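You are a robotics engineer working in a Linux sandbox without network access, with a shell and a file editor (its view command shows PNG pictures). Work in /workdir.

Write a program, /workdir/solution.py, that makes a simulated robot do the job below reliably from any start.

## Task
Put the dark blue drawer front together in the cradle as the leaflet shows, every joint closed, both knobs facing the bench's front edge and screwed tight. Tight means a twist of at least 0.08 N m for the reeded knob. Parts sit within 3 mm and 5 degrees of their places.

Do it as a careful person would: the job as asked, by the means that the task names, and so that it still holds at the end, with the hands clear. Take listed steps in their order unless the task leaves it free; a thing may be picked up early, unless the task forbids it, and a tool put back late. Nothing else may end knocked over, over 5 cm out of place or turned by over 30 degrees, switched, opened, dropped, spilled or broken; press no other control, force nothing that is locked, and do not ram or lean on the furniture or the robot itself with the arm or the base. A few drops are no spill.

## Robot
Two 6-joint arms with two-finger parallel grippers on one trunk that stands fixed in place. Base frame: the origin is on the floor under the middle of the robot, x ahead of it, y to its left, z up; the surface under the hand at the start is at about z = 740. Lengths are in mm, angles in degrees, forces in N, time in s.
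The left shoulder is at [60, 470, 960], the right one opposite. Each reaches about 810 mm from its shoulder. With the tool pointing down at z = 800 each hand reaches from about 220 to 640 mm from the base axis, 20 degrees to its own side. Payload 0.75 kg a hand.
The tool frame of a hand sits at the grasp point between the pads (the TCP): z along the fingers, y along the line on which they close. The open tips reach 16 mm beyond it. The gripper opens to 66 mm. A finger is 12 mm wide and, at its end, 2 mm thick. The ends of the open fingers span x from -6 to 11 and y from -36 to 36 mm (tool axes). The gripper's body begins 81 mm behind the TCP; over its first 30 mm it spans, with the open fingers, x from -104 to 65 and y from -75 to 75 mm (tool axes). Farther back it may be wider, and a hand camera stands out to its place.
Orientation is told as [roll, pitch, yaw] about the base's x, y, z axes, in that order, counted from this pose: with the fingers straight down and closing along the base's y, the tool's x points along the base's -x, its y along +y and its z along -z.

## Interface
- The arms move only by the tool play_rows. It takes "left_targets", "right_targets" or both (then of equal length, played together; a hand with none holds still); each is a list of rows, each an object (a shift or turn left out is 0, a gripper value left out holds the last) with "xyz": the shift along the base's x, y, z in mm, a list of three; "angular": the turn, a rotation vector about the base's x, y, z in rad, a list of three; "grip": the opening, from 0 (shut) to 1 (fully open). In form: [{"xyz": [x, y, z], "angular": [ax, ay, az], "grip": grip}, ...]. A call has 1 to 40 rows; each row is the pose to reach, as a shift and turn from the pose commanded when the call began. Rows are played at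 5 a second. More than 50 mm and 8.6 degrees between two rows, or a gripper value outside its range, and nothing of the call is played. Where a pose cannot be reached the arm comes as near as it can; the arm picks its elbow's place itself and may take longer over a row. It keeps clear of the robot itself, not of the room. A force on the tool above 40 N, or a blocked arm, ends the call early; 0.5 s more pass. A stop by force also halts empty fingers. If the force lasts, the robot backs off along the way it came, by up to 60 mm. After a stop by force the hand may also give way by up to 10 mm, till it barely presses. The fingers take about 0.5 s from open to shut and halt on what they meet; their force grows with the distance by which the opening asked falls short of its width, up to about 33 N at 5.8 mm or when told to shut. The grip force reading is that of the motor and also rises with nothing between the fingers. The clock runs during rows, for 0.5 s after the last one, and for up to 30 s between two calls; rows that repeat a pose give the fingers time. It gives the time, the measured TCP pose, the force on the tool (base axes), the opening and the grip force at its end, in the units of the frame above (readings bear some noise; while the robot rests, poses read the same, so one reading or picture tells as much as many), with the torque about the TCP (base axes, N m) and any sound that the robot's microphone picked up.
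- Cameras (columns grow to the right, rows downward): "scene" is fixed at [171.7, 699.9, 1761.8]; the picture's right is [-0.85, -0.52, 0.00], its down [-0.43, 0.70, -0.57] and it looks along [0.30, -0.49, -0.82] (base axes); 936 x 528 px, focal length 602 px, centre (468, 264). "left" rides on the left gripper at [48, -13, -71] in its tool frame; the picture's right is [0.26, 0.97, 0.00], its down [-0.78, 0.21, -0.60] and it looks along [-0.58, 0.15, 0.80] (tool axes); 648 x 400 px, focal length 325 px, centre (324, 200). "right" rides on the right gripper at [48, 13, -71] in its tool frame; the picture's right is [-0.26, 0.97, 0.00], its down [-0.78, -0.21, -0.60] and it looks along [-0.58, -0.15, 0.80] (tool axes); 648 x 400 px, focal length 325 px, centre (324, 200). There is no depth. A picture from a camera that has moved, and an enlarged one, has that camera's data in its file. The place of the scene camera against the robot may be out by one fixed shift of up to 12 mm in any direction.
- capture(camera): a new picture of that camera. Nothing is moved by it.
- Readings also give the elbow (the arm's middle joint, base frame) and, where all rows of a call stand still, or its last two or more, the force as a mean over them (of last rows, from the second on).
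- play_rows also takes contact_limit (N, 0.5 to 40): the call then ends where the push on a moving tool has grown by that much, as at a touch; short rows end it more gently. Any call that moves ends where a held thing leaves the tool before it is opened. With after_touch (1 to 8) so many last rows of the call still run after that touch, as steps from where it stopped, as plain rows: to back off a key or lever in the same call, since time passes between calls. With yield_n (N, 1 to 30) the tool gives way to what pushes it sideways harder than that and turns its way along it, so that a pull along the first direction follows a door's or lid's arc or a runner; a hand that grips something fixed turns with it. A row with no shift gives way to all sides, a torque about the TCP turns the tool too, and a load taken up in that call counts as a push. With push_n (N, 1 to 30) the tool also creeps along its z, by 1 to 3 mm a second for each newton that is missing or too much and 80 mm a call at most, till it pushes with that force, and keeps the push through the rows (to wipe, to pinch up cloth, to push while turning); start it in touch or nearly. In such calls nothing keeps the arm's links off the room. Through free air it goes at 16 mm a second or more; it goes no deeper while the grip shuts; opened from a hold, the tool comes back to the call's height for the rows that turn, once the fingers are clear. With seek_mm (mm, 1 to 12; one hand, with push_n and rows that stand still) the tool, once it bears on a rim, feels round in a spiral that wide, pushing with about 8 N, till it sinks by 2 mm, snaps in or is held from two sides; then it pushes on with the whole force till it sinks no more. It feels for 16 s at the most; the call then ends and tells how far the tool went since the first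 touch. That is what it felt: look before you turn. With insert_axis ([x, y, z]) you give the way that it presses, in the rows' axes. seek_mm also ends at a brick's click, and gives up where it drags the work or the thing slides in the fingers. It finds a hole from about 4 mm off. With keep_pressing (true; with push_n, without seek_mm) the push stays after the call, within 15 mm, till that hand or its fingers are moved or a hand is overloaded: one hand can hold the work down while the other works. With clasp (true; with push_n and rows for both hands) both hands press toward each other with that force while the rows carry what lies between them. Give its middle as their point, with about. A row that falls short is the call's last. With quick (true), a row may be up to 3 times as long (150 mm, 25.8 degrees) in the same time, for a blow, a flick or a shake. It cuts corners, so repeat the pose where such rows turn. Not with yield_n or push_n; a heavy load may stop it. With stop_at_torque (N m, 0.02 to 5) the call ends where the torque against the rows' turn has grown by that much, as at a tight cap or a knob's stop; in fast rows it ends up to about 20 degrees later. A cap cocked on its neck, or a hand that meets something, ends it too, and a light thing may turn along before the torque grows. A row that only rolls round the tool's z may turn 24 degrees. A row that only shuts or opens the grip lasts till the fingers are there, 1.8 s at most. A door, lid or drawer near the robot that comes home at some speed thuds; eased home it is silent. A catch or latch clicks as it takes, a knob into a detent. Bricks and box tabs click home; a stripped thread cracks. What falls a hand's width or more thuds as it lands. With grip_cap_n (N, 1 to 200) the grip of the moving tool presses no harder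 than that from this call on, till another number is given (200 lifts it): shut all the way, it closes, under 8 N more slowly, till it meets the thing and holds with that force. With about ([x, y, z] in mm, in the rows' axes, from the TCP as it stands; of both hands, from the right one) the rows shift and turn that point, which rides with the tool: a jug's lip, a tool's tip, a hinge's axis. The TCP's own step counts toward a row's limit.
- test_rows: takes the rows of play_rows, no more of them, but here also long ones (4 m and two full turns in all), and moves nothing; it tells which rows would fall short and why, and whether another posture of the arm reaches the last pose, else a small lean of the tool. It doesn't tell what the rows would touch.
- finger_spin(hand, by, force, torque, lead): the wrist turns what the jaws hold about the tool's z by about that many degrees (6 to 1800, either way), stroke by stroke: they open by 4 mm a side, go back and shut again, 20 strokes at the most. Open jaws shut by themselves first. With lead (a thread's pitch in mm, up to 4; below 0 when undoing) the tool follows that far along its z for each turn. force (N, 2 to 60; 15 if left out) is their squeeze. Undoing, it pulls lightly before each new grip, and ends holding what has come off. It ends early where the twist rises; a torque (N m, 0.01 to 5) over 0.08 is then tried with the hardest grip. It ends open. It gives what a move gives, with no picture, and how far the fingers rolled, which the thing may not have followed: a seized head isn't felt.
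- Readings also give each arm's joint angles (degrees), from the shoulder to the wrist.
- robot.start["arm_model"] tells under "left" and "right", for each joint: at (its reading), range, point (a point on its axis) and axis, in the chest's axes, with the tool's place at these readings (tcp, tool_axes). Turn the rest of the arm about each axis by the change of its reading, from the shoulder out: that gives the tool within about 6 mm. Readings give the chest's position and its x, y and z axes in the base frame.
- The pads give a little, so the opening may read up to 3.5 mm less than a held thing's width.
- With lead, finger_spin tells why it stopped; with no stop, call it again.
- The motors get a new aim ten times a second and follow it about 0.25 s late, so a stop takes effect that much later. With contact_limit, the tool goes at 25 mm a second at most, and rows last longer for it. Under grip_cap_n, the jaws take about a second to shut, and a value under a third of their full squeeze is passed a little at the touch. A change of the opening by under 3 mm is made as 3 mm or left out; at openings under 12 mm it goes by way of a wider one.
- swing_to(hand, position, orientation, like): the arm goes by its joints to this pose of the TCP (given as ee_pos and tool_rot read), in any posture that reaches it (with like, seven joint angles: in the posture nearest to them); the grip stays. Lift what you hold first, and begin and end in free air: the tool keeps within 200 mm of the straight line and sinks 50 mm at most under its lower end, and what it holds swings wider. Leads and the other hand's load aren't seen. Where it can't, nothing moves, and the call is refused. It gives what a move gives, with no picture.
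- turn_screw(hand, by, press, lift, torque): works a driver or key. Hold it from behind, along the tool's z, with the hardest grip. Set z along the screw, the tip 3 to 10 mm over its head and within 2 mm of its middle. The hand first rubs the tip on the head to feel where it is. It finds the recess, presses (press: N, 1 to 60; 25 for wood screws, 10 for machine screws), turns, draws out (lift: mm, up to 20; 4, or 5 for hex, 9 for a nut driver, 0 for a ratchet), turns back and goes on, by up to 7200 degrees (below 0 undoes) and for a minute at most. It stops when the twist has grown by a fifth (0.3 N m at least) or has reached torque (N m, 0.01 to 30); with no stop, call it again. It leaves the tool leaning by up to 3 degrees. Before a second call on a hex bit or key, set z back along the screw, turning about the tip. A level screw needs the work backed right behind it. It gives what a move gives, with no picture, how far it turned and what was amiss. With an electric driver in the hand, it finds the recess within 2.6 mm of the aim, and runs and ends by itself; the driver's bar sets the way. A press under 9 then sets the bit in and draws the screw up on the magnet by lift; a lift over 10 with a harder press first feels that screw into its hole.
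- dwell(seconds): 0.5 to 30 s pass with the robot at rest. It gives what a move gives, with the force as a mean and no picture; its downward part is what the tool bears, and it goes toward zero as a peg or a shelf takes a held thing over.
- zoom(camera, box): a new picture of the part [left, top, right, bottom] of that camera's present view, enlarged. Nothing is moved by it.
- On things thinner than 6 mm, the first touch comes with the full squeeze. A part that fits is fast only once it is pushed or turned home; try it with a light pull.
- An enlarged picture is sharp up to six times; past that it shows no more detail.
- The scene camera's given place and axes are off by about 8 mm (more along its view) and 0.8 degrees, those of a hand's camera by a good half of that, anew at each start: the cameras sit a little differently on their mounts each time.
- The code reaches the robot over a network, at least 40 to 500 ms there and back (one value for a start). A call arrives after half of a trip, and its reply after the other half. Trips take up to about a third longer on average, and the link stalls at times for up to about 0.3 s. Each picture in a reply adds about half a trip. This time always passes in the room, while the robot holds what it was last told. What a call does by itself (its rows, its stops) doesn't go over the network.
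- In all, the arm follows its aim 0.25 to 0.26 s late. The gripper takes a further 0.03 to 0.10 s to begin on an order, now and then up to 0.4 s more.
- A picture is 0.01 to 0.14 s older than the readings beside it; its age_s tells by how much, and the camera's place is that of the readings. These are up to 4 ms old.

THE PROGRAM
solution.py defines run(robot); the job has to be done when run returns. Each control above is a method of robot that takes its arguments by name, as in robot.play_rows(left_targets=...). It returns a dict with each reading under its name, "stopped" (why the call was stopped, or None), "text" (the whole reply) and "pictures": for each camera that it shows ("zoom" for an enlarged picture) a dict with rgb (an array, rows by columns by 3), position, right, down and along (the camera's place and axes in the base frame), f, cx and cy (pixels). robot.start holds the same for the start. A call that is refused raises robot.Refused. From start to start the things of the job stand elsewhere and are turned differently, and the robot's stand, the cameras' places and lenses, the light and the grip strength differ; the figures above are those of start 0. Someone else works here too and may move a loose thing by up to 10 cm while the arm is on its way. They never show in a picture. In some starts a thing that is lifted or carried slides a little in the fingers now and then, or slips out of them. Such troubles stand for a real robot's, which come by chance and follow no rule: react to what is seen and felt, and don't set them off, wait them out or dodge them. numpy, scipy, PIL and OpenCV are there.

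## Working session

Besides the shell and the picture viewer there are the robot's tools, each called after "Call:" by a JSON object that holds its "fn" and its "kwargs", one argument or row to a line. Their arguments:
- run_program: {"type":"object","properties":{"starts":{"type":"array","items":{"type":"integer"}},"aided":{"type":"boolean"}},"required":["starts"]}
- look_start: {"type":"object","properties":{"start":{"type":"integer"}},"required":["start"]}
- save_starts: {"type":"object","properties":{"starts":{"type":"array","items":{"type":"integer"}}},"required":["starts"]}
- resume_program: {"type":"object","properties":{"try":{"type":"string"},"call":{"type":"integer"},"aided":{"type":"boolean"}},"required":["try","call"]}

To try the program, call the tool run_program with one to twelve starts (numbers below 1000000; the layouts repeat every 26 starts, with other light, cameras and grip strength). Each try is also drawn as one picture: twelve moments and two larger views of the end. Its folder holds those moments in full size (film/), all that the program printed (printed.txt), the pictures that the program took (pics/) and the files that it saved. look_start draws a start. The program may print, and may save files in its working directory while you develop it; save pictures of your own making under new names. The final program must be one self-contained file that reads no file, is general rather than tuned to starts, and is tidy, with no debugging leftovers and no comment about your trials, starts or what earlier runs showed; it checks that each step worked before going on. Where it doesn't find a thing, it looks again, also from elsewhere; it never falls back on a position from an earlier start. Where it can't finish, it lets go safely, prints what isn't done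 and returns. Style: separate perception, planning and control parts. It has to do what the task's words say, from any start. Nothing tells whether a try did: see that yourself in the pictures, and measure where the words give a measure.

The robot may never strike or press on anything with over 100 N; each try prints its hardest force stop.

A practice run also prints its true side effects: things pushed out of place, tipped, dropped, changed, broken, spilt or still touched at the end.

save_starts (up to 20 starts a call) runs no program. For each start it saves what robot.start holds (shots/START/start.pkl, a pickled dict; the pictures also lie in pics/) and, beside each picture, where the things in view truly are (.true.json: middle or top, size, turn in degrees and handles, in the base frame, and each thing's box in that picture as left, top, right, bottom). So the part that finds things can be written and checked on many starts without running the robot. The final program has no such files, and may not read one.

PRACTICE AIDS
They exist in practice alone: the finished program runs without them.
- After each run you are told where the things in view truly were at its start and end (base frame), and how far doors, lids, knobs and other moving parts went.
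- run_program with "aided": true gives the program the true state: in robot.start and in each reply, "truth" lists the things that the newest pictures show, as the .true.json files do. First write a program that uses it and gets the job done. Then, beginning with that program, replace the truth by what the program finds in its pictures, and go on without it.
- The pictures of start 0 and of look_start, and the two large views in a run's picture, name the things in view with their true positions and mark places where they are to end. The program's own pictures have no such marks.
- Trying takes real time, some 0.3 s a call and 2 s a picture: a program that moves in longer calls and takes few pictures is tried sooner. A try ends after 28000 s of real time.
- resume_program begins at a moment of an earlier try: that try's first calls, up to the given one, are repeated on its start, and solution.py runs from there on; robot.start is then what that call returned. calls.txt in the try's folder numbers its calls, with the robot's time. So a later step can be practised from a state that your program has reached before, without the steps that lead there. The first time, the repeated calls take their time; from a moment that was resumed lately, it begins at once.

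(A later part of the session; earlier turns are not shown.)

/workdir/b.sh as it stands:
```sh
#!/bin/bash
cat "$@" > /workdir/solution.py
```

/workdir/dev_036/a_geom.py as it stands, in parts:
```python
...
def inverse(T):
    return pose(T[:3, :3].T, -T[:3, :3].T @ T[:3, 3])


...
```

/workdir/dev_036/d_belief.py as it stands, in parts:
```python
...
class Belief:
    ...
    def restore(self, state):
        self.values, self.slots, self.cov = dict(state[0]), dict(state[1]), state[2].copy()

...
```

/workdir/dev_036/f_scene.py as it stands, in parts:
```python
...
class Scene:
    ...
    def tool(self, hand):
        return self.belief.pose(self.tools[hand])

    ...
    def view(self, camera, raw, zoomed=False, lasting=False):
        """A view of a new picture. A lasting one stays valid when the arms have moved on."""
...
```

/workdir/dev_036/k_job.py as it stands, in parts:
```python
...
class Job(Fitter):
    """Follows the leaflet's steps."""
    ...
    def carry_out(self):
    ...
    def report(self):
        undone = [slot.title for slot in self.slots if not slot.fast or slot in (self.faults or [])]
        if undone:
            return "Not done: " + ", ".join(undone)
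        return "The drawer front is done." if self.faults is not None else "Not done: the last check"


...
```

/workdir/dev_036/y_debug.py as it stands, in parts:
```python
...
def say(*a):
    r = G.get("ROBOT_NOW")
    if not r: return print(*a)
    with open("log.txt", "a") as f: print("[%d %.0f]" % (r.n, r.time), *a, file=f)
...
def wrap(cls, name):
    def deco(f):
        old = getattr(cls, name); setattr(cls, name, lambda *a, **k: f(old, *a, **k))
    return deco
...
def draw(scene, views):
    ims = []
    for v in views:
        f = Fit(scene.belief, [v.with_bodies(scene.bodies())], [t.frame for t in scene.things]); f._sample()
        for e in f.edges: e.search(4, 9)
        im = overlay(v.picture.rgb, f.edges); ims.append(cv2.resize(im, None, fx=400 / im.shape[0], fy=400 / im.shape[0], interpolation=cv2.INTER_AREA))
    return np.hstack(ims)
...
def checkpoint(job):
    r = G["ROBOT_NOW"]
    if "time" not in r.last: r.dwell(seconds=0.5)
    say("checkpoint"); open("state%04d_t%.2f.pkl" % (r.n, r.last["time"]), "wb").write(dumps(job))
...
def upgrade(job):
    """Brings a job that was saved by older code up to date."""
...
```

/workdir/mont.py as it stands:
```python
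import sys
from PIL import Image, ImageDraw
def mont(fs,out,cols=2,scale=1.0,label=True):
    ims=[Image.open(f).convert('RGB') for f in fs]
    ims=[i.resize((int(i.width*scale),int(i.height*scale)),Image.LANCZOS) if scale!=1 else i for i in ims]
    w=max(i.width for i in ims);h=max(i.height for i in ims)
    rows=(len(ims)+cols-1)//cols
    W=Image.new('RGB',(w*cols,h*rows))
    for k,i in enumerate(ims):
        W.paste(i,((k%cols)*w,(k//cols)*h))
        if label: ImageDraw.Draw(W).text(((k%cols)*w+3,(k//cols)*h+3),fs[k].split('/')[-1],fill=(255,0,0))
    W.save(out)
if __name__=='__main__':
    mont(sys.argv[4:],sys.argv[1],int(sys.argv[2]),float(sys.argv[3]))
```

Call:
{"fn": "run_program", "kwargs": {
  "starts": [235,237,239,240,242,244,246,248,249,250,253,256]
}}

```text
start 235: the program ran to its end; ended at 318 s after 181 calls; force stops 0; side effects: none; picture: runs/037_start235/film.png
truly, at the start (base frame, mm): frame rail middle [387.0, 77.0, 762.0], turned -87.0 degrees; frame rail middle [307.0, 30.0, 750.0], turned -91.0 degrees; frame stile middle [332.0, 392.0, 750.0], turned 1.0 degrees; frame muntin middle [438.0, 382.0, 750.0], turned 31.0 degrees; frame stile middle [566.0, 349.0, 750.0], turned 29.0 degrees; infill panel middle [494.0, 74.0, 762.0], turned -173.0 degrees; infill panel middle [588.0, -144.0, 758.0], turned 125.0 degrees; reeded knob middle [377.0, 525.0, 754.0], turned 35.0 degrees; reeded knob middle [424.0, -332.0, 754.0], turned 141.0 degrees
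truly, at the end (base frame, mm): frame rail middle [387.0, 77.0, 762.0], turned -87.0 degrees; frame rail middle [307.0, 30.0, 750.0], turned -91.0 degrees; frame stile middle [332.0, 392.0, 750.0], turned 1.0 degrees; frame muntin middle [438.0, 382.0, 750.0], turned 31.0 degrees; frame stile middle [566.0, 349.0, 750.0], turned 29.0 degrees; infill panel middle [493.0, 67.0, 762.0], turned -175.0 degrees; infill panel middle [588.0, -144.0, 758.0], turned 125.0 degrees; reeded knob middle [377.0, 525.0, 754.0], turned 35.0 degrees; reeded knob middle [424.0, -332.0, 754.0], turned 141.0 degrees
Setback: the panel isn't where it should be
Setback: the panel isn't where it should be
Setback: the panel isn't where it should be
Setback: the panel isn't where it should be
Setback: the panel isn't where it should be
Setback: the panel isn't where it should be
Setback: the panel isn't where it should be
Not done: bottom rail, left stile, right stile, muntin, left panel, right panel, top rail, left knob, right knob

start 237: the program ran to its end; ended at 1016 s after 699 calls; force stops 0; side effects: none; picture: runs/037_start237/film.png
truly, at the start (base frame, mm): frame rail middle [416.0, 59.0, 762.0], turned -89.0 degrees; frame rail middle [340.0, 62.0, 750.0], turned -96.0 degrees; frame stile middle [311.0, 400.0, 750.0], turned -5.0 degrees; frame muntin middle [395.0, 406.0, 750.0], turned -2.0 degrees; frame stile middle [507.0, 419.0, 750.0], turned -24.0 degrees; infill panel middle [365.0, -213.0, 764.0], turned -90.0 degrees; infill panel middle [581.0, -137.0, 758.0], turned -123.0 degrees; reeded knob middle [509.0, 564.0, 754.0], turned -40.0 degrees; reeded knob middle [431.0, -415.0, 754.0], turned 140.0 degrees; leaflet middle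 [732.0, 325.0, 873.0], turned -80.0 degrees
truly, at the end (base frame, mm): frame rail middle [471.0, 91.0, 774.0], turned -90.0 degrees; frame rail middle [472.0, 92.0, 920.0], turned -90.0 degrees; frame stile middle [472.0, -66.0, 847.0], turned 90.0 degrees; frame muntin middle [472.0, 91.0, 847.0], turned 90.0 degrees; frame stile middle [472.0, 249.0, 847.0], turned -90.0 degrees; infill panel middle [465.0, 14.0, 846.0], turned -90.0 degrees; infill panel middle [465.0, 170.0, 846.0], turned -90.0 degrees; reeded knob middle [453.0, 170.0, 846.0], turned -90.0 degrees; reeded knob middle [453.0, 14.0, 846.0], turned -90.0 degrees
The drawer front is done.

start 239: the program ran to its end; ended at 1173 s after 678 calls; force stops 0; side effects: none; picture: runs/037_start239/film.png
truly, at the start (base frame, mm): frame rail middle [387.0, 127.0, 762.0], turned -90.0 degrees; frame rail middle [327.0, 61.0, 750.0], turned -90.0 degrees; frame stile middle [330.0, 422.0, 750.0], turned 10.0 degrees; frame muntin middle [447.0, 431.0, 750.0], turned 1.0 degrees; frame stile middle [562.0, 423.0, 750.0], turned -2.0 degrees; infill panel middle [565.0, 64.0, 757.0], turned 128.0 degrees; infill panel middle [542.0, -154.0, 763.0], turned -147.0 degrees; reeded knob middle [372.0, 553.0, 754.0], turned 70.0 degrees; reeded knob middle [579.0, -326.0, 754.0], turned 107.0 degrees; leaflet middle [779.0, 445.0, 873.0], turned -77.0 degrees
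truly, at the end (base frame, mm): frame rail middle [472.0, 91.0, 774.0], turned -90.0 degrees; frame rail middle [472.0, 91.0, 920.0], turned -90.0 degrees; frame stile middle [472.0, 249.0, 847.0], turned -90.0 degrees; frame muntin middle [472.0, 91.0, 847.0], turned -90.0 degrees; frame stile middle [472.0, -66.0, 847.0], turned 90.0 degrees; infill panel middle [466.0, 170.0, 846.0], turned -90.0 degrees; infill panel middle [466.0, 12.0, 846.0], turned -90.0 degrees; reeded knob middle [453.0, 170.0, 846.0], turned 90.0 degrees; reeded knob middle [453.0, 12.0, 846.0], turned -90.0 degrees
The drawer front is done.

start 240: the program ran to its end; ended at 1064 s after 767 calls; force stops 0; side effects: none; picture: runs/037_start240/film.png
truly, at the start (base frame, mm): frame rail middle [417.0, 91.0, 762.0], turned -91.0 degrees; frame rail middle [340.0, 168.0, 750.0], turned -96.0 degrees; frame stile middle [331.0, 477.0, 750.0], turned 8.0 degrees; frame muntin middle [415.0, 498.0, 750.0], turned 10.0 degrees; frame stile middle [548.0, 370.0, 750.0], turned 13.0 degrees; infill panel middle [455.0, -197.0, 764.0], turned -103.0 degrees; infill panel middle [586.0, 33.0, 750.0], turned 100.0 degrees; reeded knob middle [438.0, 632.0, 754.0], turned -72.0 degrees; reeded knob middle [602.0, -216.0, 754.0], turned -175.0 degrees; leaflet middle [778.0, 504.0, 873.0], turned -90.0 degrees
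truly, at the end (base frame, mm): frame rail middle [471.0, 139.0, 774.0], turned -90.0 degrees; frame rail middle [472.0, 138.0, 920.0], turned -90.0 degrees; frame stile middle [472.0, 296.0, 847.0], turned -90.0 degrees; frame muntin middle [472.0, 139.0, 847.0], turned -90.0 degrees; frame stile middle [472.0, -19.0, 847.0], turned 90.0 degrees; infill panel middle [465.0, 59.0, 846.0], turned 90.0 degrees; infill panel middle [465.0, 218.0, 846.0], turned -90.0 degrees; reeded knob middle [453.0, 218.0, 846.0], turned -92.0 degrees; reeded knob middle [453.0, 59.0, 846.0], turned -90.0 degrees
Setback: the right arm can't reach
The drawer front is done.

start 242: the program ran to its end; ended at 1239 s after 678 calls; force stops 0; side effects: none; picture: runs/037_start242/film.png
truly, at the start (base frame, mm): frame rail middle [388.0, -31.0, 762.0], turned -93.0 degrees; frame rail middle [325.0, -76.0, 750.0], turned -88.0 degrees; frame stile middle [330.0, 246.0, 750.0], turned -6.0 degrees; frame muntin middle [457.0, 278.0, 750.0], turned -8.0 degrees; frame stile middle [587.0, 265.0, 750.0], turned 14.0 degrees; infill panel middle [365.0, -363.0, 764.0], turned -90.0 degrees; infill panel middle [570.0, -53.0, 757.0], turned -121.0 degrees; reeded knob middle [318.0, 354.0, 754.0], turned -75.0 degrees; reeded knob middle [445.0, -565.0, 754.0], turned -58.0 degrees
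truly, at the end (base frame, mm): frame rail middle [472.0, -59.0, 774.0], turned -90.0 degrees; frame rail middle [472.0, -58.0, 920.0], turned -90.0 degrees; frame stile middle [472.0, -216.0, 847.0], turned 90.0 degrees; frame muntin middle [472.0, -59.0, 847.0], turned -90.0 degrees; frame stile middle [472.0, 99.0, 847.0], turned -90.0 degrees; infill panel middle [466.0, -138.0, 846.0], turned -90.0 degrees; infill panel middle [466.0, 20.0, 846.0], turned 90.0 degrees; reeded knob middle [453.0, 20.0, 846.0], turned -90.0 degrees; reeded knob middle [453.0, -138.0, 846.0], turned 90.0 degrees
The drawer front is done.

start 244: the program ran to its end; ended at 1071 s after 712 calls; force stops 0; side effects: none; picture: runs/037_start244/film.png
truly, at the start (base frame, mm): frame rail middle [398.0, 28.0, 762.0], turned -91.0 degrees; frame rail middle [320.0, 26.0, 750.0], turned -86.0 degrees; frame stile middle [312.0, 314.0, 750.0], turned 5.0 degrees; frame muntin middle [397.0, 296.0, 750.0], turned -10.0 degrees; frame stile middle [521.0, 290.0, 750.0], turned 19.0 degrees; infill panel middle [365.0, -313.0, 764.0], turned -90.0 degrees; infill panel middle [565.0, -81.0, 757.0], turned -49.0 degrees; reeded knob middle [466.0, 447.0, 754.0], turned -78.0 degrees; reeded knob middle [346.0, -447.0, 754.0], turned 9.0 degrees
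truly, at the end (base frame, mm): frame rail middle [473.0, -11.0, 774.0], turned -90.0 degrees; frame rail middle [470.0, -11.0, 920.0], turned -90.0 degrees; frame stile middle [472.0, -169.0, 847.0], turned 90.0 degrees; frame muntin middle [472.0, -11.0, 847.0], turned 90.0 degrees; frame stile middle [471.0, 147.0, 847.0], turned -89.0 degrees; infill panel middle [465.0, 67.0, 846.0], turned -90.0 degrees; infill panel middle [466.0, -91.0, 846.0], turned 90.0 degrees; reeded knob middle [453.0, 67.0, 846.0], turned 91.0 degrees; reeded knob middle [453.0, -91.0, 846.0], turned 89.0 degrees
Setback: the rail isn't where it should be
Setback: the right arm can't reach
The drawer front is done.

start 246: the program ran to its end; ended at 964 s after 679 calls; force stops 0; side effects: none; picture: runs/037_start246/film.png
truly, at the start (base frame, mm): frame rail middle [390.0, 29.0, 762.0], turned -91.0 degrees; frame rail middle [317.0, -26.0, 750.0], turned -93.0 degrees; frame stile middle [319.0, 309.0, 750.0], turned -8.0 degrees; frame muntin middle [483.0, 321.0, 750.0], turned -1.0 degrees; frame stile middle [551.0, 324.0, 750.0], turned 4.0 degrees; infill panel middle [530.0, -320.0, 764.0], turned -4.0 degrees; infill panel middle [522.0, -20.0, 760.0], turned -79.0 degrees; reeded knob middle [491.0, 447.0, 754.0], turned 180.0 degrees; reeded knob middle [576.0, -420.0, 754.0], turned -84.0 degrees
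truly, at the end (base frame, mm): frame rail middle [471.0, -11.0, 774.0], turned -90.0 degrees; frame rail middle [472.0, -11.0, 920.0], turned -90.0 degrees; frame stile middle [472.0, -168.0, 847.0], turned 90.0 degrees; frame muntin middle [472.0, -11.0, 847.0], turned -90.0 degrees; frame stile middle [472.0, 147.0, 847.0], turned -90.0 degrees; infill panel middle [465.0, 67.0, 846.0], turned 90.0 degrees; infill panel middle [465.0, -90.0, 846.0], turned 90.0 degrees; reeded knob middle [453.0, 67.0, 846.0], turned -90.0 degrees; reeded knob middle [453.0, -90.0, 846.0], turned 90.0 degrees
The drawer front is done.

start 248: the program ran to its end; ended at 1059 s after 780 calls; force stops 0; side effects: none; picture: runs/037_start248/film.png
truly, at the start (base frame, mm): frame rail middle [394.0, 23.0, 762.0], turned -90.0 degrees; frame rail middle [326.0, 55.0, 750.0], turned -91.0 degrees; frame stile middle [315.0, 367.0, 750.0], turned -8.0 degrees; frame muntin middle [462.0, 421.0, 750.0], turned -24.0 degrees; frame stile middle [562.0, 315.0, 750.0], turned 4.0 degrees; infill panel middle [371.0, -278.0, 760.0], turned 96.0 degrees; infill panel middle [603.0, -169.0, 757.0], turned -60.0 degrees; reeded knob middle [391.0, 595.0, 754.0], turned -68.0 degrees; reeded knob middle [561.0, -328.0, 754.0], turned 48.0 degrees
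truly, at the end (base frame, mm): frame rail middle [471.0, 91.0, 774.0], turned -90.0 degrees; frame rail middle [472.0, 91.0, 920.0], turned -90.0 degrees; frame stile middle [472.0, 249.0, 847.0], turned -90.0 degrees; frame muntin middle [472.0, 91.0, 847.0], turned -90.0 degrees; frame stile middle [472.0, -66.0, 847.0], turned 90.0 degrees; infill panel middle [466.0, 12.0, 846.0], turned 90.0 degrees; infill panel middle [465.0, 170.0, 846.0], turned -90.0 degrees; reeded knob middle [453.0, 170.0, 846.0], turned 90.0 degrees; reeded knob middle [453.0, 12.0, 846.0], turned 91.0 degrees
The drawer front is done.

start 249: the program ran to its end; ended at 1220 s after 694 calls; force stops 0; side effects: none; picture: runs/037_start249/film.png
truly, at the start (base frame, mm): frame rail middle [384.0, 45.0, 762.0], turned -91.0 degrees; frame rail middle [327.0, 87.0, 750.0], turned -91.0 degrees; frame stile middle [314.0, 416.0, 750.0], turned 3.0 degrees; frame muntin middle [397.0, 408.0, 750.0], turned -2.0 degrees; frame stile middle [481.0, 432.0, 750.0], turned -9.0 degrees; infill panel middle [612.0, -183.0, 757.0], turned 12.0 degrees; infill panel middle [599.0, 39.0, 750.0], turned -83.0 degrees; reeded knob middle [461.0, 557.0, 754.0], turned 83.0 degrees; reeded knob middle [354.0, -406.0, 754.0], turned 179.0 degrees
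truly, at the end (base frame, mm): frame rail middle [471.0, 91.0, 774.0], turned -90.0 degrees; frame rail middle [472.0, 92.0, 920.0], turned -90.0 degrees; frame stile middle [472.0, -66.0, 847.0], turned 90.0 degrees; frame muntin middle [472.0, 91.0, 847.0], turned -90.0 degrees; frame stile middle [472.0, 249.0, 847.0], turned -90.0 degrees; infill panel middle [465.0, 13.0, 846.0], turned 90.0 degrees; infill panel middle [465.0, 170.0, 846.0], turned 90.0 degrees; reeded knob middle [453.0, 170.0, 846.0], turned -90.0 degrees; reeded knob middle [453.0, 13.0, 846.0], turned -90.0 degrees; leaflet middle [695.0, 476.0, 873.0], turned -108.0 degrees
Setback: the upright isn't where it should be
The drawer front is done.

start 250: the program ran to its end; ended at 959 s after 719 calls; force stops 0; side effects: none; picture: runs/037_start250/film.png
truly, at the start (base frame, mm): frame rail middle [393.0, 62.0, 762.0], turned -94.0 degrees; frame rail middle [313.0, 112.0, 750.0], turned -92.0 degrees; frame stile middle [343.0, 397.0, 750.0], turned -3.0 degrees; frame muntin middle [421.0, 447.0, 750.0], turned -7.0 degrees; frame stile middle [533.0, 366.0, 750.0], turned 15.0 degrees; infill panel middle [365.0, -213.0, 764.0], turned -90.0 degrees; infill panel middle [570.0, -189.0, 761.0], turned 100.0 degrees; reeded knob middle [468.0, 593.0, 754.0], turned -141.0 degrees; reeded knob middle [327.0, -321.0, 754.0], turned -168.0 degrees
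truly, at the end (base frame, mm): frame rail middle [471.0, 91.0, 774.0], turned -90.0 degrees; frame rail middle [472.0, 91.0, 920.0], turned -90.0 degrees; frame stile middle [472.0, -66.0, 847.0], turned 90.0 degrees; frame muntin middle [472.0, 91.0, 847.0], turned -90.0 degrees; frame stile middle [472.0, 249.0, 847.0], turned -90.0 degrees; infill panel middle [465.0, 13.0, 846.0], turned -90.0 degrees; infill panel middle [465.0, 170.0, 846.0], turned 90.0 degrees; reeded knob middle [453.0, 170.0, 846.0], turned 90.0 degrees; reeded knob middle [453.0, 13.0, 846.0], turned -90.0 degrees
The drawer front is done.

start 253: the program ran to its end; ended at 1254 s after 746 calls; force stops 0; side effects: none; picture: runs/037_start253/film.png
truly, at the start (base frame, mm): frame rail middle [387.0, 94.0, 762.0], turned -93.0 degrees; frame rail middle [321.0, 118.0, 750.0], turned -88.0 degrees; frame stile middle [330.0, 433.0, 750.0], turned 9.0 degrees; frame muntin middle [403.0, 407.0, 750.0], turned 0.0 degrees; frame stile middle [483.0, 393.0, 750.0], turned -4.0 degrees; infill panel middle [395.0, -183.0, 764.0], turned 77.0 degrees; infill panel middle [613.0, -118.0, 750.0], turned 97.0 degrees; reeded knob middle [438.0, 603.0, 754.0], turned 174.0 degrees; reeded knob middle [398.0, -341.0, 754.0], turned -59.0 degrees; leaflet middle [644.0, 482.0, 873.0], turned -84.0 degrees
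truly, at the end (base frame, mm): frame rail middle [471.0, 91.0, 774.0], turned -90.0 degrees; frame rail middle [472.0, 92.0, 920.0], turned -90.0 degrees; frame stile middle [471.0, 249.0, 847.0], turned -90.0 degrees; frame muntin middle [472.0, 91.0, 847.0], turned -90.0 degrees; frame stile middle [472.0, -66.0, 847.0], turned 90.0 degrees; infill panel middle [465.0, 12.0, 846.0], turned -90.0 degrees; infill panel middle [465.0, 171.0, 846.0], turned 90.0 degrees; reeded knob middle [453.0, 171.0, 846.0], turned 90.0 degrees; reeded knob middle [453.0, 12.0, 846.0], turned -90.0 degrees; leaflet middle [644.0, 482.0, 873.0], turned -84.0 degrees
The drawer front is done.

start 256: the program ran to its end; ended at 1047 s after 689 calls; force stops 0; side effects: none; picture: runs/037_start256/film.png
truly, at the start (base frame, mm): frame rail middle [387.0, 83.0, 762.0], turned -91.0 degrees; frame rail middle [316.0, 51.0, 750.0], turned -90.0 degrees; frame stile middle [315.0, 365.0, 750.0], turned -5.0 degrees; frame muntin middle [398.0, 365.0, 750.0], turned 9.0 degrees; frame stile middle [500.0, 415.0, 750.0], turned 7.0 degrees; infill panel middle [365.0, -213.0, 764.0], turned -90.0 degrees; infill panel middle [603.0, 58.0, 750.0], turned -171.0 degrees; reeded knob middle [379.0, 576.0, 754.0], turned 165.0 degrees; reeded knob middle [419.0, -369.0, 754.0], turned 92.0 degrees; leaflet middle [706.0, 468.0, 873.0], turned -94.0 degrees
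truly, at the end (base frame, mm): frame rail middle [471.0, 91.0, 774.0], turned -90.0 degrees; frame rail middle [472.0, 92.0, 920.0], turned -90.0 degrees; frame stile middle [472.0, -66.0, 847.0], turned 90.0 degrees; frame muntin middle [472.0, 91.0, 847.0], turned -90.0 degrees; frame stile middle [472.0, 249.0, 847.0], turned -90.0 degrees; infill panel middle [466.0, 12.0, 846.0], turned -90.0 degrees; infill panel middle [466.0, 170.0, 846.0], turned -90.0 degrees; reeded knob middle [453.0, 170.0, 846.0], turned -90.0 degrees; reeded knob middle [453.0, 12.0, 846.0], turned 90.0 degrees; leaflet middle [706.0, 468.0, 873.0], turned -94.0 degrees
The drawer front is done.
```

```bash
cd /workdir && cut -c1-220 runs/037_start235/log.txt | head -90; ls runs/037_start235 | grep jpg | head -40
```

```text
[11 11] survey tied 8 of 8 pa12[ 590 -148  751] pa15[498  70 755] mu22[441 379 750] mu29[570 347 750] mu35[335 390 750] cr39[476  87 740] kn43[380 523 740] kn47[ 427 -336  740] ra49[310  27 750] ra51[390  74 762] [] 8s
[13 24]     look rail 49 d0.9/0.2 128/144 80/82   
[15 28]     look upright 35 d2.9/0.7 78/91 51/53   
[18 38]     look upright 22 d12.5/1.4 57/145 4/82 45/59 43/60 35/57 30/82 71/79   
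[19 40] checkpoint
[19 40] PICK panel 15 left w5 at[-23.   0.   0.] z[1.  0.2 0.2] x[ 0.3 -0.7 -0.7] cost 6.3 q [43. 45. 65. -1. 55.  5.] None
[22 51]     look panel 15 d5.2/1.1 14/22 50/52 52/53   
[24 53]     look panel 15 d2.1/0.2 24/25 56/59   
[30 62] SETBACK Lost("the panel isn't where it should be") ['fill', 'clear_away', 'pick', 'close_on']
[30 62] checkpoint
[44 83] survey tied 8 of 8 pa12[ 590 -144  751] mu22[438 383 750] st29[567 351 750] st35[332 393 750] cr39[474  91 740] kn43[377 525 741] kn47[ 426 -332  740] ra49[308  30 750] ra51[389  77 762] pa66[496  74 755] [] 2s
[45 87] checkpoint
[45 87] PICK panel 66 left w5 at[-23.   0.   0.] z[1.  0.2 0.2] x[ 0.3 -0.7 -0.7] cost 6.3 q [42. 45. 65. -1. 55.  4.] None
[47 92]     look panel 66 d4.1/1.2 18/21 51/52 52/52   
[49 93]     look panel 66 d1.3/0.4 15/16 58/58   
[53 100] SETBACK Lost("the panel isn't where it should be") ['fill', 'clear_away', 'pick', 'close_on']
[53 100] checkpoint
[67 123] survey tied 8 of 8 pa12[ 590 -144  751] mu22[439 383 750] st29[568 351 750] st35[333 393 750] cr39[475  91 740] kn43[378 526 741] kn47[ 427 -332  740] ra49[309  31 750] ra51[390  77 762] pa75[497  72 755] [] 2s
[68 126] checkpoint
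[68 126] PICK panel 75 left w5 at[-23.   0.   0.] z[1.  0.2 0.2] x[ 0.3 -0.7 -0.7] cost 6.3 q [43. 45. 64. -1. 56.  5.] None
[70 131]     look panel 75 d2.2/0.6 14/18 52/53   
[72 132]     look panel 75 d0.3/0.3 20/20 56/57   
[76 137]     settle [ 0.3 -0.5  2.2] [-0.7  1.  -3.4] [-0.7  1.1 -1.7] [-0.3  0.6  0.1] F [ 3. -4. -4.]
[79 142] SETBACK Lost("the panel isn't where it should be") ['fill', 'clear_away', 'pick', 'close_on']
[79 142] checkpoint
[93 164] survey tied 8 of 8 pa12[ 590 -143  751] mu22[439 383 750] st29[568 351 749] st35[333 393 750] cr39[475  91 740] kn43[377 526 741] kn47[ 426 -333  740] ra49[309  31 750] ra51[389  78 762] pa84[496  73 755] [] 2s
[94 168] checkpoint
[94 168] PICK panel 84 left w5 at[-23.   0.   0.] z[1.  0.2 0.2] x[ 0.3 -0.7 -0.7] cost 6.3 q [43. 45. 64. -1. 57.  5.] None
[96 172]     look panel 84 d2.2/0.5 16/18 52/53   
[98 174]     look panel 84 d0.2/0.3 18/19 55/56   
[102 178]     settle [ 0.7 -0.1  3.2] [-0.4  0.7 -2. ] [-2.5 -0.6 -2.2] [-0.6  1.5 -1.6] F [ 7. -7. -4.]
[105 184] SETBACK Lost("the panel isn't where it should be") ['fill', 'clear_away', 'pick', 'close_on']
[105 184] checkpoint
[119 206] survey tied 8 of 8 pa12[ 589 -144  751] mu22[439 383 750] st29[568 351 749] st35[332 393 751] cr39[474  91 740] kn43[377 526 741] kn47[ 425 -333  740] ra49[308  30 751] ra51[389  77 762] pa93[496  70 755] [] 2s
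[120 209] checkpoint
[120 209] PICK panel 93 left w5 at[-23.   0.   0.] z[1.  0.2 0.2] x[ 0.3 -0.7 -0.7] cost 6.3 q [43. 45. 63. -1. 57.  5.] None
[122 214]     look panel 93 d1.8/0.5 18/19 52/52   
[124 215]     look panel 93 d1.7/0.3 19/20 47/48   
[129 223] SETBACK Lost("the panel isn't where it should be") ['fill', 'clear_away', 'pick', 'close_on']
[129 223] checkpoint
[143 245] survey tied 8 of 8 pa12[ 589 -143  751] mu22[437 383 750] st29[566 351 749] st35[331 393 750] cr39[473  91 740] kn43[376 526 741] kn47[ 426 -334  740] ra49[308  30 751] ra51[388  77 762] pa102[495  68 755] [] 2
[144 249] checkpoint
[144 249] PICK panel 102 left w5 at[-23.   0.   0.] z[1.  0.2 0.2] x[ 0.3 -0.7 -0.7] cost 6.3 q [43. 45. 63. -1. 57.  4.] None
[146 253]     look panel 102 d2.0/0.5 17/21 49/50   
[148 255]     look panel 102 d0.3/0.2 17/17 48/50   
[154 263] SETBACK Lost("the panel isn't where it should be") ['fill', 'clear_away', 'pick', 'close_on']
[154 263] checkpoint
[168 286] survey tied 8 of 8 pa12[ 589 -143  751] mu22[437 383 750] st29[566 352 749] st35[331 393 751] cr39[473  91 740] kn43[375 526 740] kn47[ 426 -333  740] ra49[308  31 751] ra51[388  78 762] pa111[494  67 755] [] 2
[169 290] checkpoint
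[169 290] PICK panel 111 left w5 at[-23.   0.   0.] z[1.  0.2 0.2] x[ 0.3 -0.7 -0.7] cost 6.3 q [43. 45. 62. -0. 58.  4.] None
[171 296]     look panel 111 d1.9/0.6 23/23 49/50   
[173 297]     look panel 111 d0.3/0.2 22/22 46/47   
[179 306] SETBACK Lost("the panel isn't where it should be") ['fill', 'clear_away', 'pick', 'close_on']
[181 318] END Not done: bottom rail, left stile, right stile, muntin, left panel, right panel, top rail, left knob, right knob
look0013.jpg
look0015.jpg
look0018.jpg
look0022.jpg
look0024.jpg
look0047.jpg
look0049.jpg
look0070.jpg
look0072.jpg
look0096.jpg
look0098.jpg
look0122.jpg
look0124.jpg
look0146.jpg
look0148.jpg
look0171.jpg
look0173.jpg
```

View /workdir/runs/037_start235/film.png

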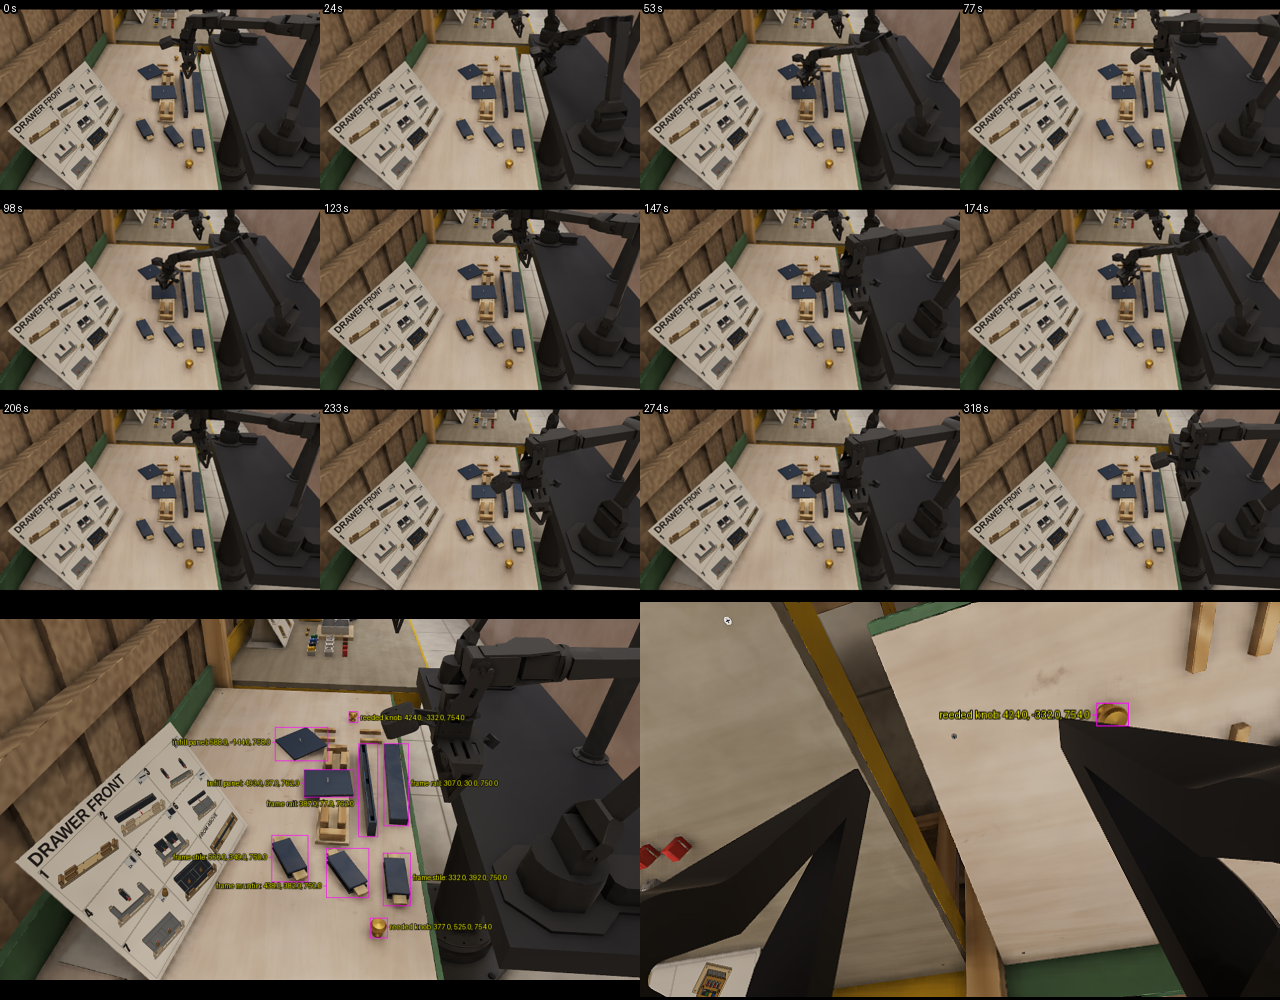

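```bash
cd /workdir && sed -n 20,32p runs/037_start235/calls.txt | cut -c1-260; sed -n 47,54p runs/037_start235/calls.txt | cut -c1-260; ls runs/037_start235/pics | head -60 | tr '\n' ' '; python3 mont.py /tmp/a.png 2 1 runs/037_start235/look0022.jpg runs/037_start235/look0024.jpg runs/037_start235/look0047.jpg runs/037_start235/look0049.jpg
```

```text
20 46.6 s play_rows
21 51.1 s play_rows
22 51.3 s capture
23 52.7 s play_rows
24 52.9 s capture
25 54.3 s play_rows
26 55.1 s play_rows
27 56.0 s play_rows
28 57.3 s play_rows
29 59.4 s play_rows
30 61.5 s play_rows
31 66.8 s play_rows
32 71.0 s play_rows
47 91.7 s capture
48 93.2 s play_rows
49 93.3 s capture
50 94.9 s play_rows
51 96.2 s play_rows
52 98.3 s play_rows
53 100.4 s play_rows
54 105.7 s play_rows
000_left.json 000_left.png 000_right.json 000_right.png 000_scene.json 000_scene.png 002_scene.json 002_scene.png 003_left.json 003_left.png 004_right.json 004_right.png 006_left.json 006_left.png 007_right.json 007_right.png 010_scene.json 010_scene.png 011_left.json 011_left.png 012_right.json 012_right.png 015_left.json 015_left.png 017_left.json 017_left.png 021_left.json 021_left.png 026_left.json 026_left.png 029_left.json 029_left.png 040_scene.json 040_scene.png 041_left.json 041_left.png 042_right.json 042_right.png 046_left.json 046_left.png 047_right.json 047_right.png 051_scene.json 051_scene.png 052_left.json 052_left.png 053_right.json 053_right.png 057_left.json 057_left.png 059_left.json 059_left.png 068_scene.json 068_scene.png 069_left.json 069_left.png 070_right.json 070_right.png 074_left.json 074_left.png 
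```

View /tmp/a.png

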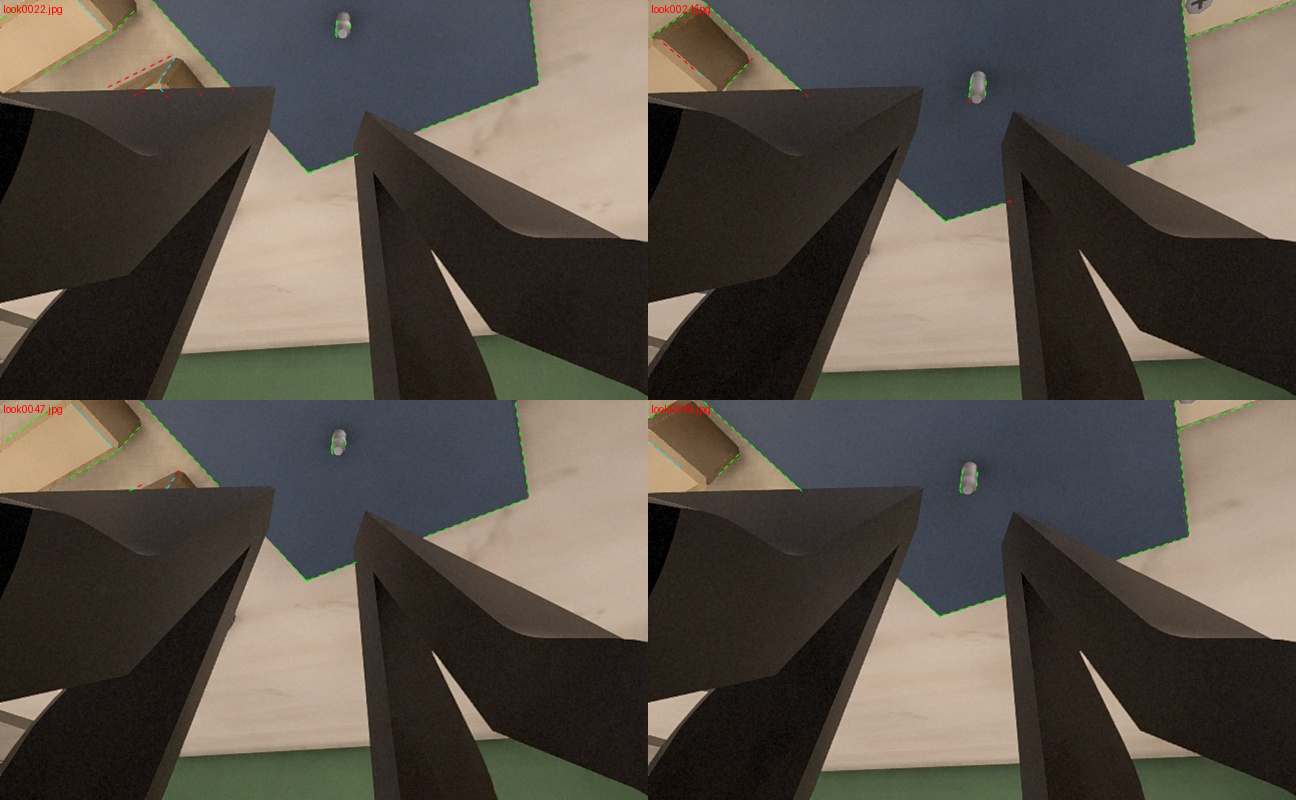

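```bash
cd /workdir && ls runs/037_start235/state* && cat > /tmp/z_run.py <<'EOF'
@wrap(Fitter,"open_and_leave")
def _(old,self,hand,grasp,T):
    S=self.scene
    say("  OPEN",hand,"opening",S.opening[hand],"F",self.arms.reply[hand+"_ft_force"],"gripF",self.arms.reply[hand+"_gripper_force"],"tool in part",(inverse(T)@S.tool(hand))[:3,3],"want",grasp.tool[:3,3],"part z axis",T[:3,0].round(3)*100, T[:3,3])
    v=self.view(hand); cv2.imwrite("grip%d.png"%self.robot.n, v.picture.rgb[...,::-1])
    cv2.imwrite("gripd%d.png"%self.robot.n, draw(S,[v])[...,::-1])
    return old(self,hand,grasp,T)
def run(robot):
    import traceback
    robot,job=restore(robot)
    try:
        job=upgrade(job or Job(robot)); job.SETBACKS=2; job.PIECES_OF_WORK=3
        job.carry_out(); say("END",job.report()); print(job.report())
    except Exception:
        say("CRASH",traceback.format_exc()[-900:]); print(traceback.format_exc().strip().split("\n")[-1]); checkpoint(job)
EOF
./b.sh dev/[a-y]_*.py /tmp/z_run.py
```

```text
runs/037_start235/state0019_t40.00.pkl
runs/037_start235/state0030_t61.50.pkl
runs/037_start235/state0045_t87.00.pkl
runs/037_start235/state0053_t100.40.pkl
runs/037_start235/state0068_t126.30.pkl
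runs/037_start235/state0079_t141.80.pkl
runs/037_start235/state0094_t167.80.pkl
runs/037_start235/state0105_t183.50.pkl
runs/037_start235/state0120_t209.30.pkl
runs/037_start235/state0129_t222.70.pkl
runs/037_start235/state0144_t248.60.pkl
runs/037_start235/state0154_t263.40.pkl
runs/037_start235/state0169_t290.40.pkl
```

Call:
{"fn": "resume_program", "kwargs": {
  "try": "037_start235",
  "call": 19
}}

```text
start 235: the program ran to its end; ended at 113 s after 37 calls; force stops 0; side effects: none; picture: runs/038_start235/film.png
truly, at the start (base frame, mm): frame rail middle [387.0, 77.0, 762.0], turned -87.0 degrees; frame rail middle [307.0, 30.0, 750.0], turned -91.0 degrees; frame stile middle [332.0, 392.0, 750.0], turned 1.0 degrees; frame muntin middle [438.0, 382.0, 750.0], turned 31.0 degrees; frame stile middle [566.0, 349.0, 750.0], turned 29.0 degrees; infill panel middle [494.0, 74.0, 762.0], turned -173.0 degrees; infill panel middle [588.0, -144.0, 758.0], turned 125.0 degrees; reeded knob middle [377.0, 525.0, 754.0], turned 35.0 degrees; reeded knob middle [424.0, -332.0, 754.0], turned 141.0 degrees
truly, at the end (base frame, mm): frame rail middle [387.0, 77.0, 762.0], turned -87.0 degrees; frame rail middle [307.0, 30.0, 750.0], turned -91.0 degrees; frame stile middle [332.0, 392.0, 750.0], turned 1.0 degrees; frame muntin middle [438.0, 382.0, 750.0], turned 31.0 degrees; frame stile middle [566.0, 349.0, 750.0], turned 29.0 degrees; infill panel middle [495.0, 71.0, 762.0], turned -174.0 degrees; infill panel middle [588.0, -144.0, 758.0], turned 125.0 degrees; reeded knob middle [377.0, 525.0, 754.0], turned 35.0 degrees; reeded knob middle [424.0, -332.0, 754.0], turned 141.0 degrees
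resumed /workdir/runs/037_start235/state0019_t40.00.pkl
Setback: the panel isn't where it should be
Setback: the panel isn't where it should be
Not done: bottom rail, left stile, right stile, muntin, left panel, right panel, top rail, left knob, right knob
```

```bash
cd /workdir && cut -c1-260 runs/038_start235/log.txt; python3 mont.py /tmp/a.png 2 1 runs/038_start235/grip*.png
```

```text
[19 40] checkpoint
[19 40] PICK panel 15 left w5 at[-23.   0.   0.] z[1.  0.2 0.2] x[ 0.3 -0.7 -0.7] cost 6.3 q [43. 45. 65. -1. 55.  5.] None
[22 51]     look panel 15 d6.7/1.0 13/21 17/51 50/52 31/52   
[24 53]     look panel 15 d2.0/0.2 19/21 57/58   
[26 56]   OPEN left opening 0.0 F [-11.0, 11.7, 3.7] gripF 25.3 tool in part [-22.2   0.2   0.6] want [-22.7   0.4   0.4] part z axis [   0.9   -0.5 -100. ] [495.5  77.  756.8]
[29 60] SETBACK Lost("the panel isn't where it should be") ['fill', 'clear_away', 'pick', 'close_on']
[29 60] checkpoint
[43 82] survey tied 8 of 8 pa12[ 589 -144  751] mu22[438 382 750] st29[567 350 750] st35[332 392 750] cr39[474  90 740] kn43[377 525 741] kn47[ 426 -333  740] ra49[309  30 750] ra51[389  76 762] pa66[496  72 755] [] 2s
[44 86] checkpoint
[44 86] PICK panel 66 left w5 at[-23.   0.   0.] z[1.  0.2 0.2] x[ 0.3 -0.7 -0.7] cost 6.3 q [43. 45. 65. -1. 56.  5.] None
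[46 91]     look panel 66 d5.2/0.8 20/21 38/54 52/52 18/38   
[48 93]     look panel 66 d2.2/0.4 18/19 57/57   
[51 97]   OPEN left opening 0.0 F [-9.6, 8.7, 2.2] gripF 25.8 tool in part [-22.4   0.7   0.9] want [-22.7   0.4   0.4] part z axis [   0.8   -0.1 -100. ] [495.4  75.2 754.9]
[54 101] SETBACK Lost("the panel isn't where it should be") ['fill', 'clear_away', 'pick', 'close_on']
[56 113] END Not done: bottom rail, left stile, right stile, muntin, left panel, right panel, top rail, left knob, right knob
```

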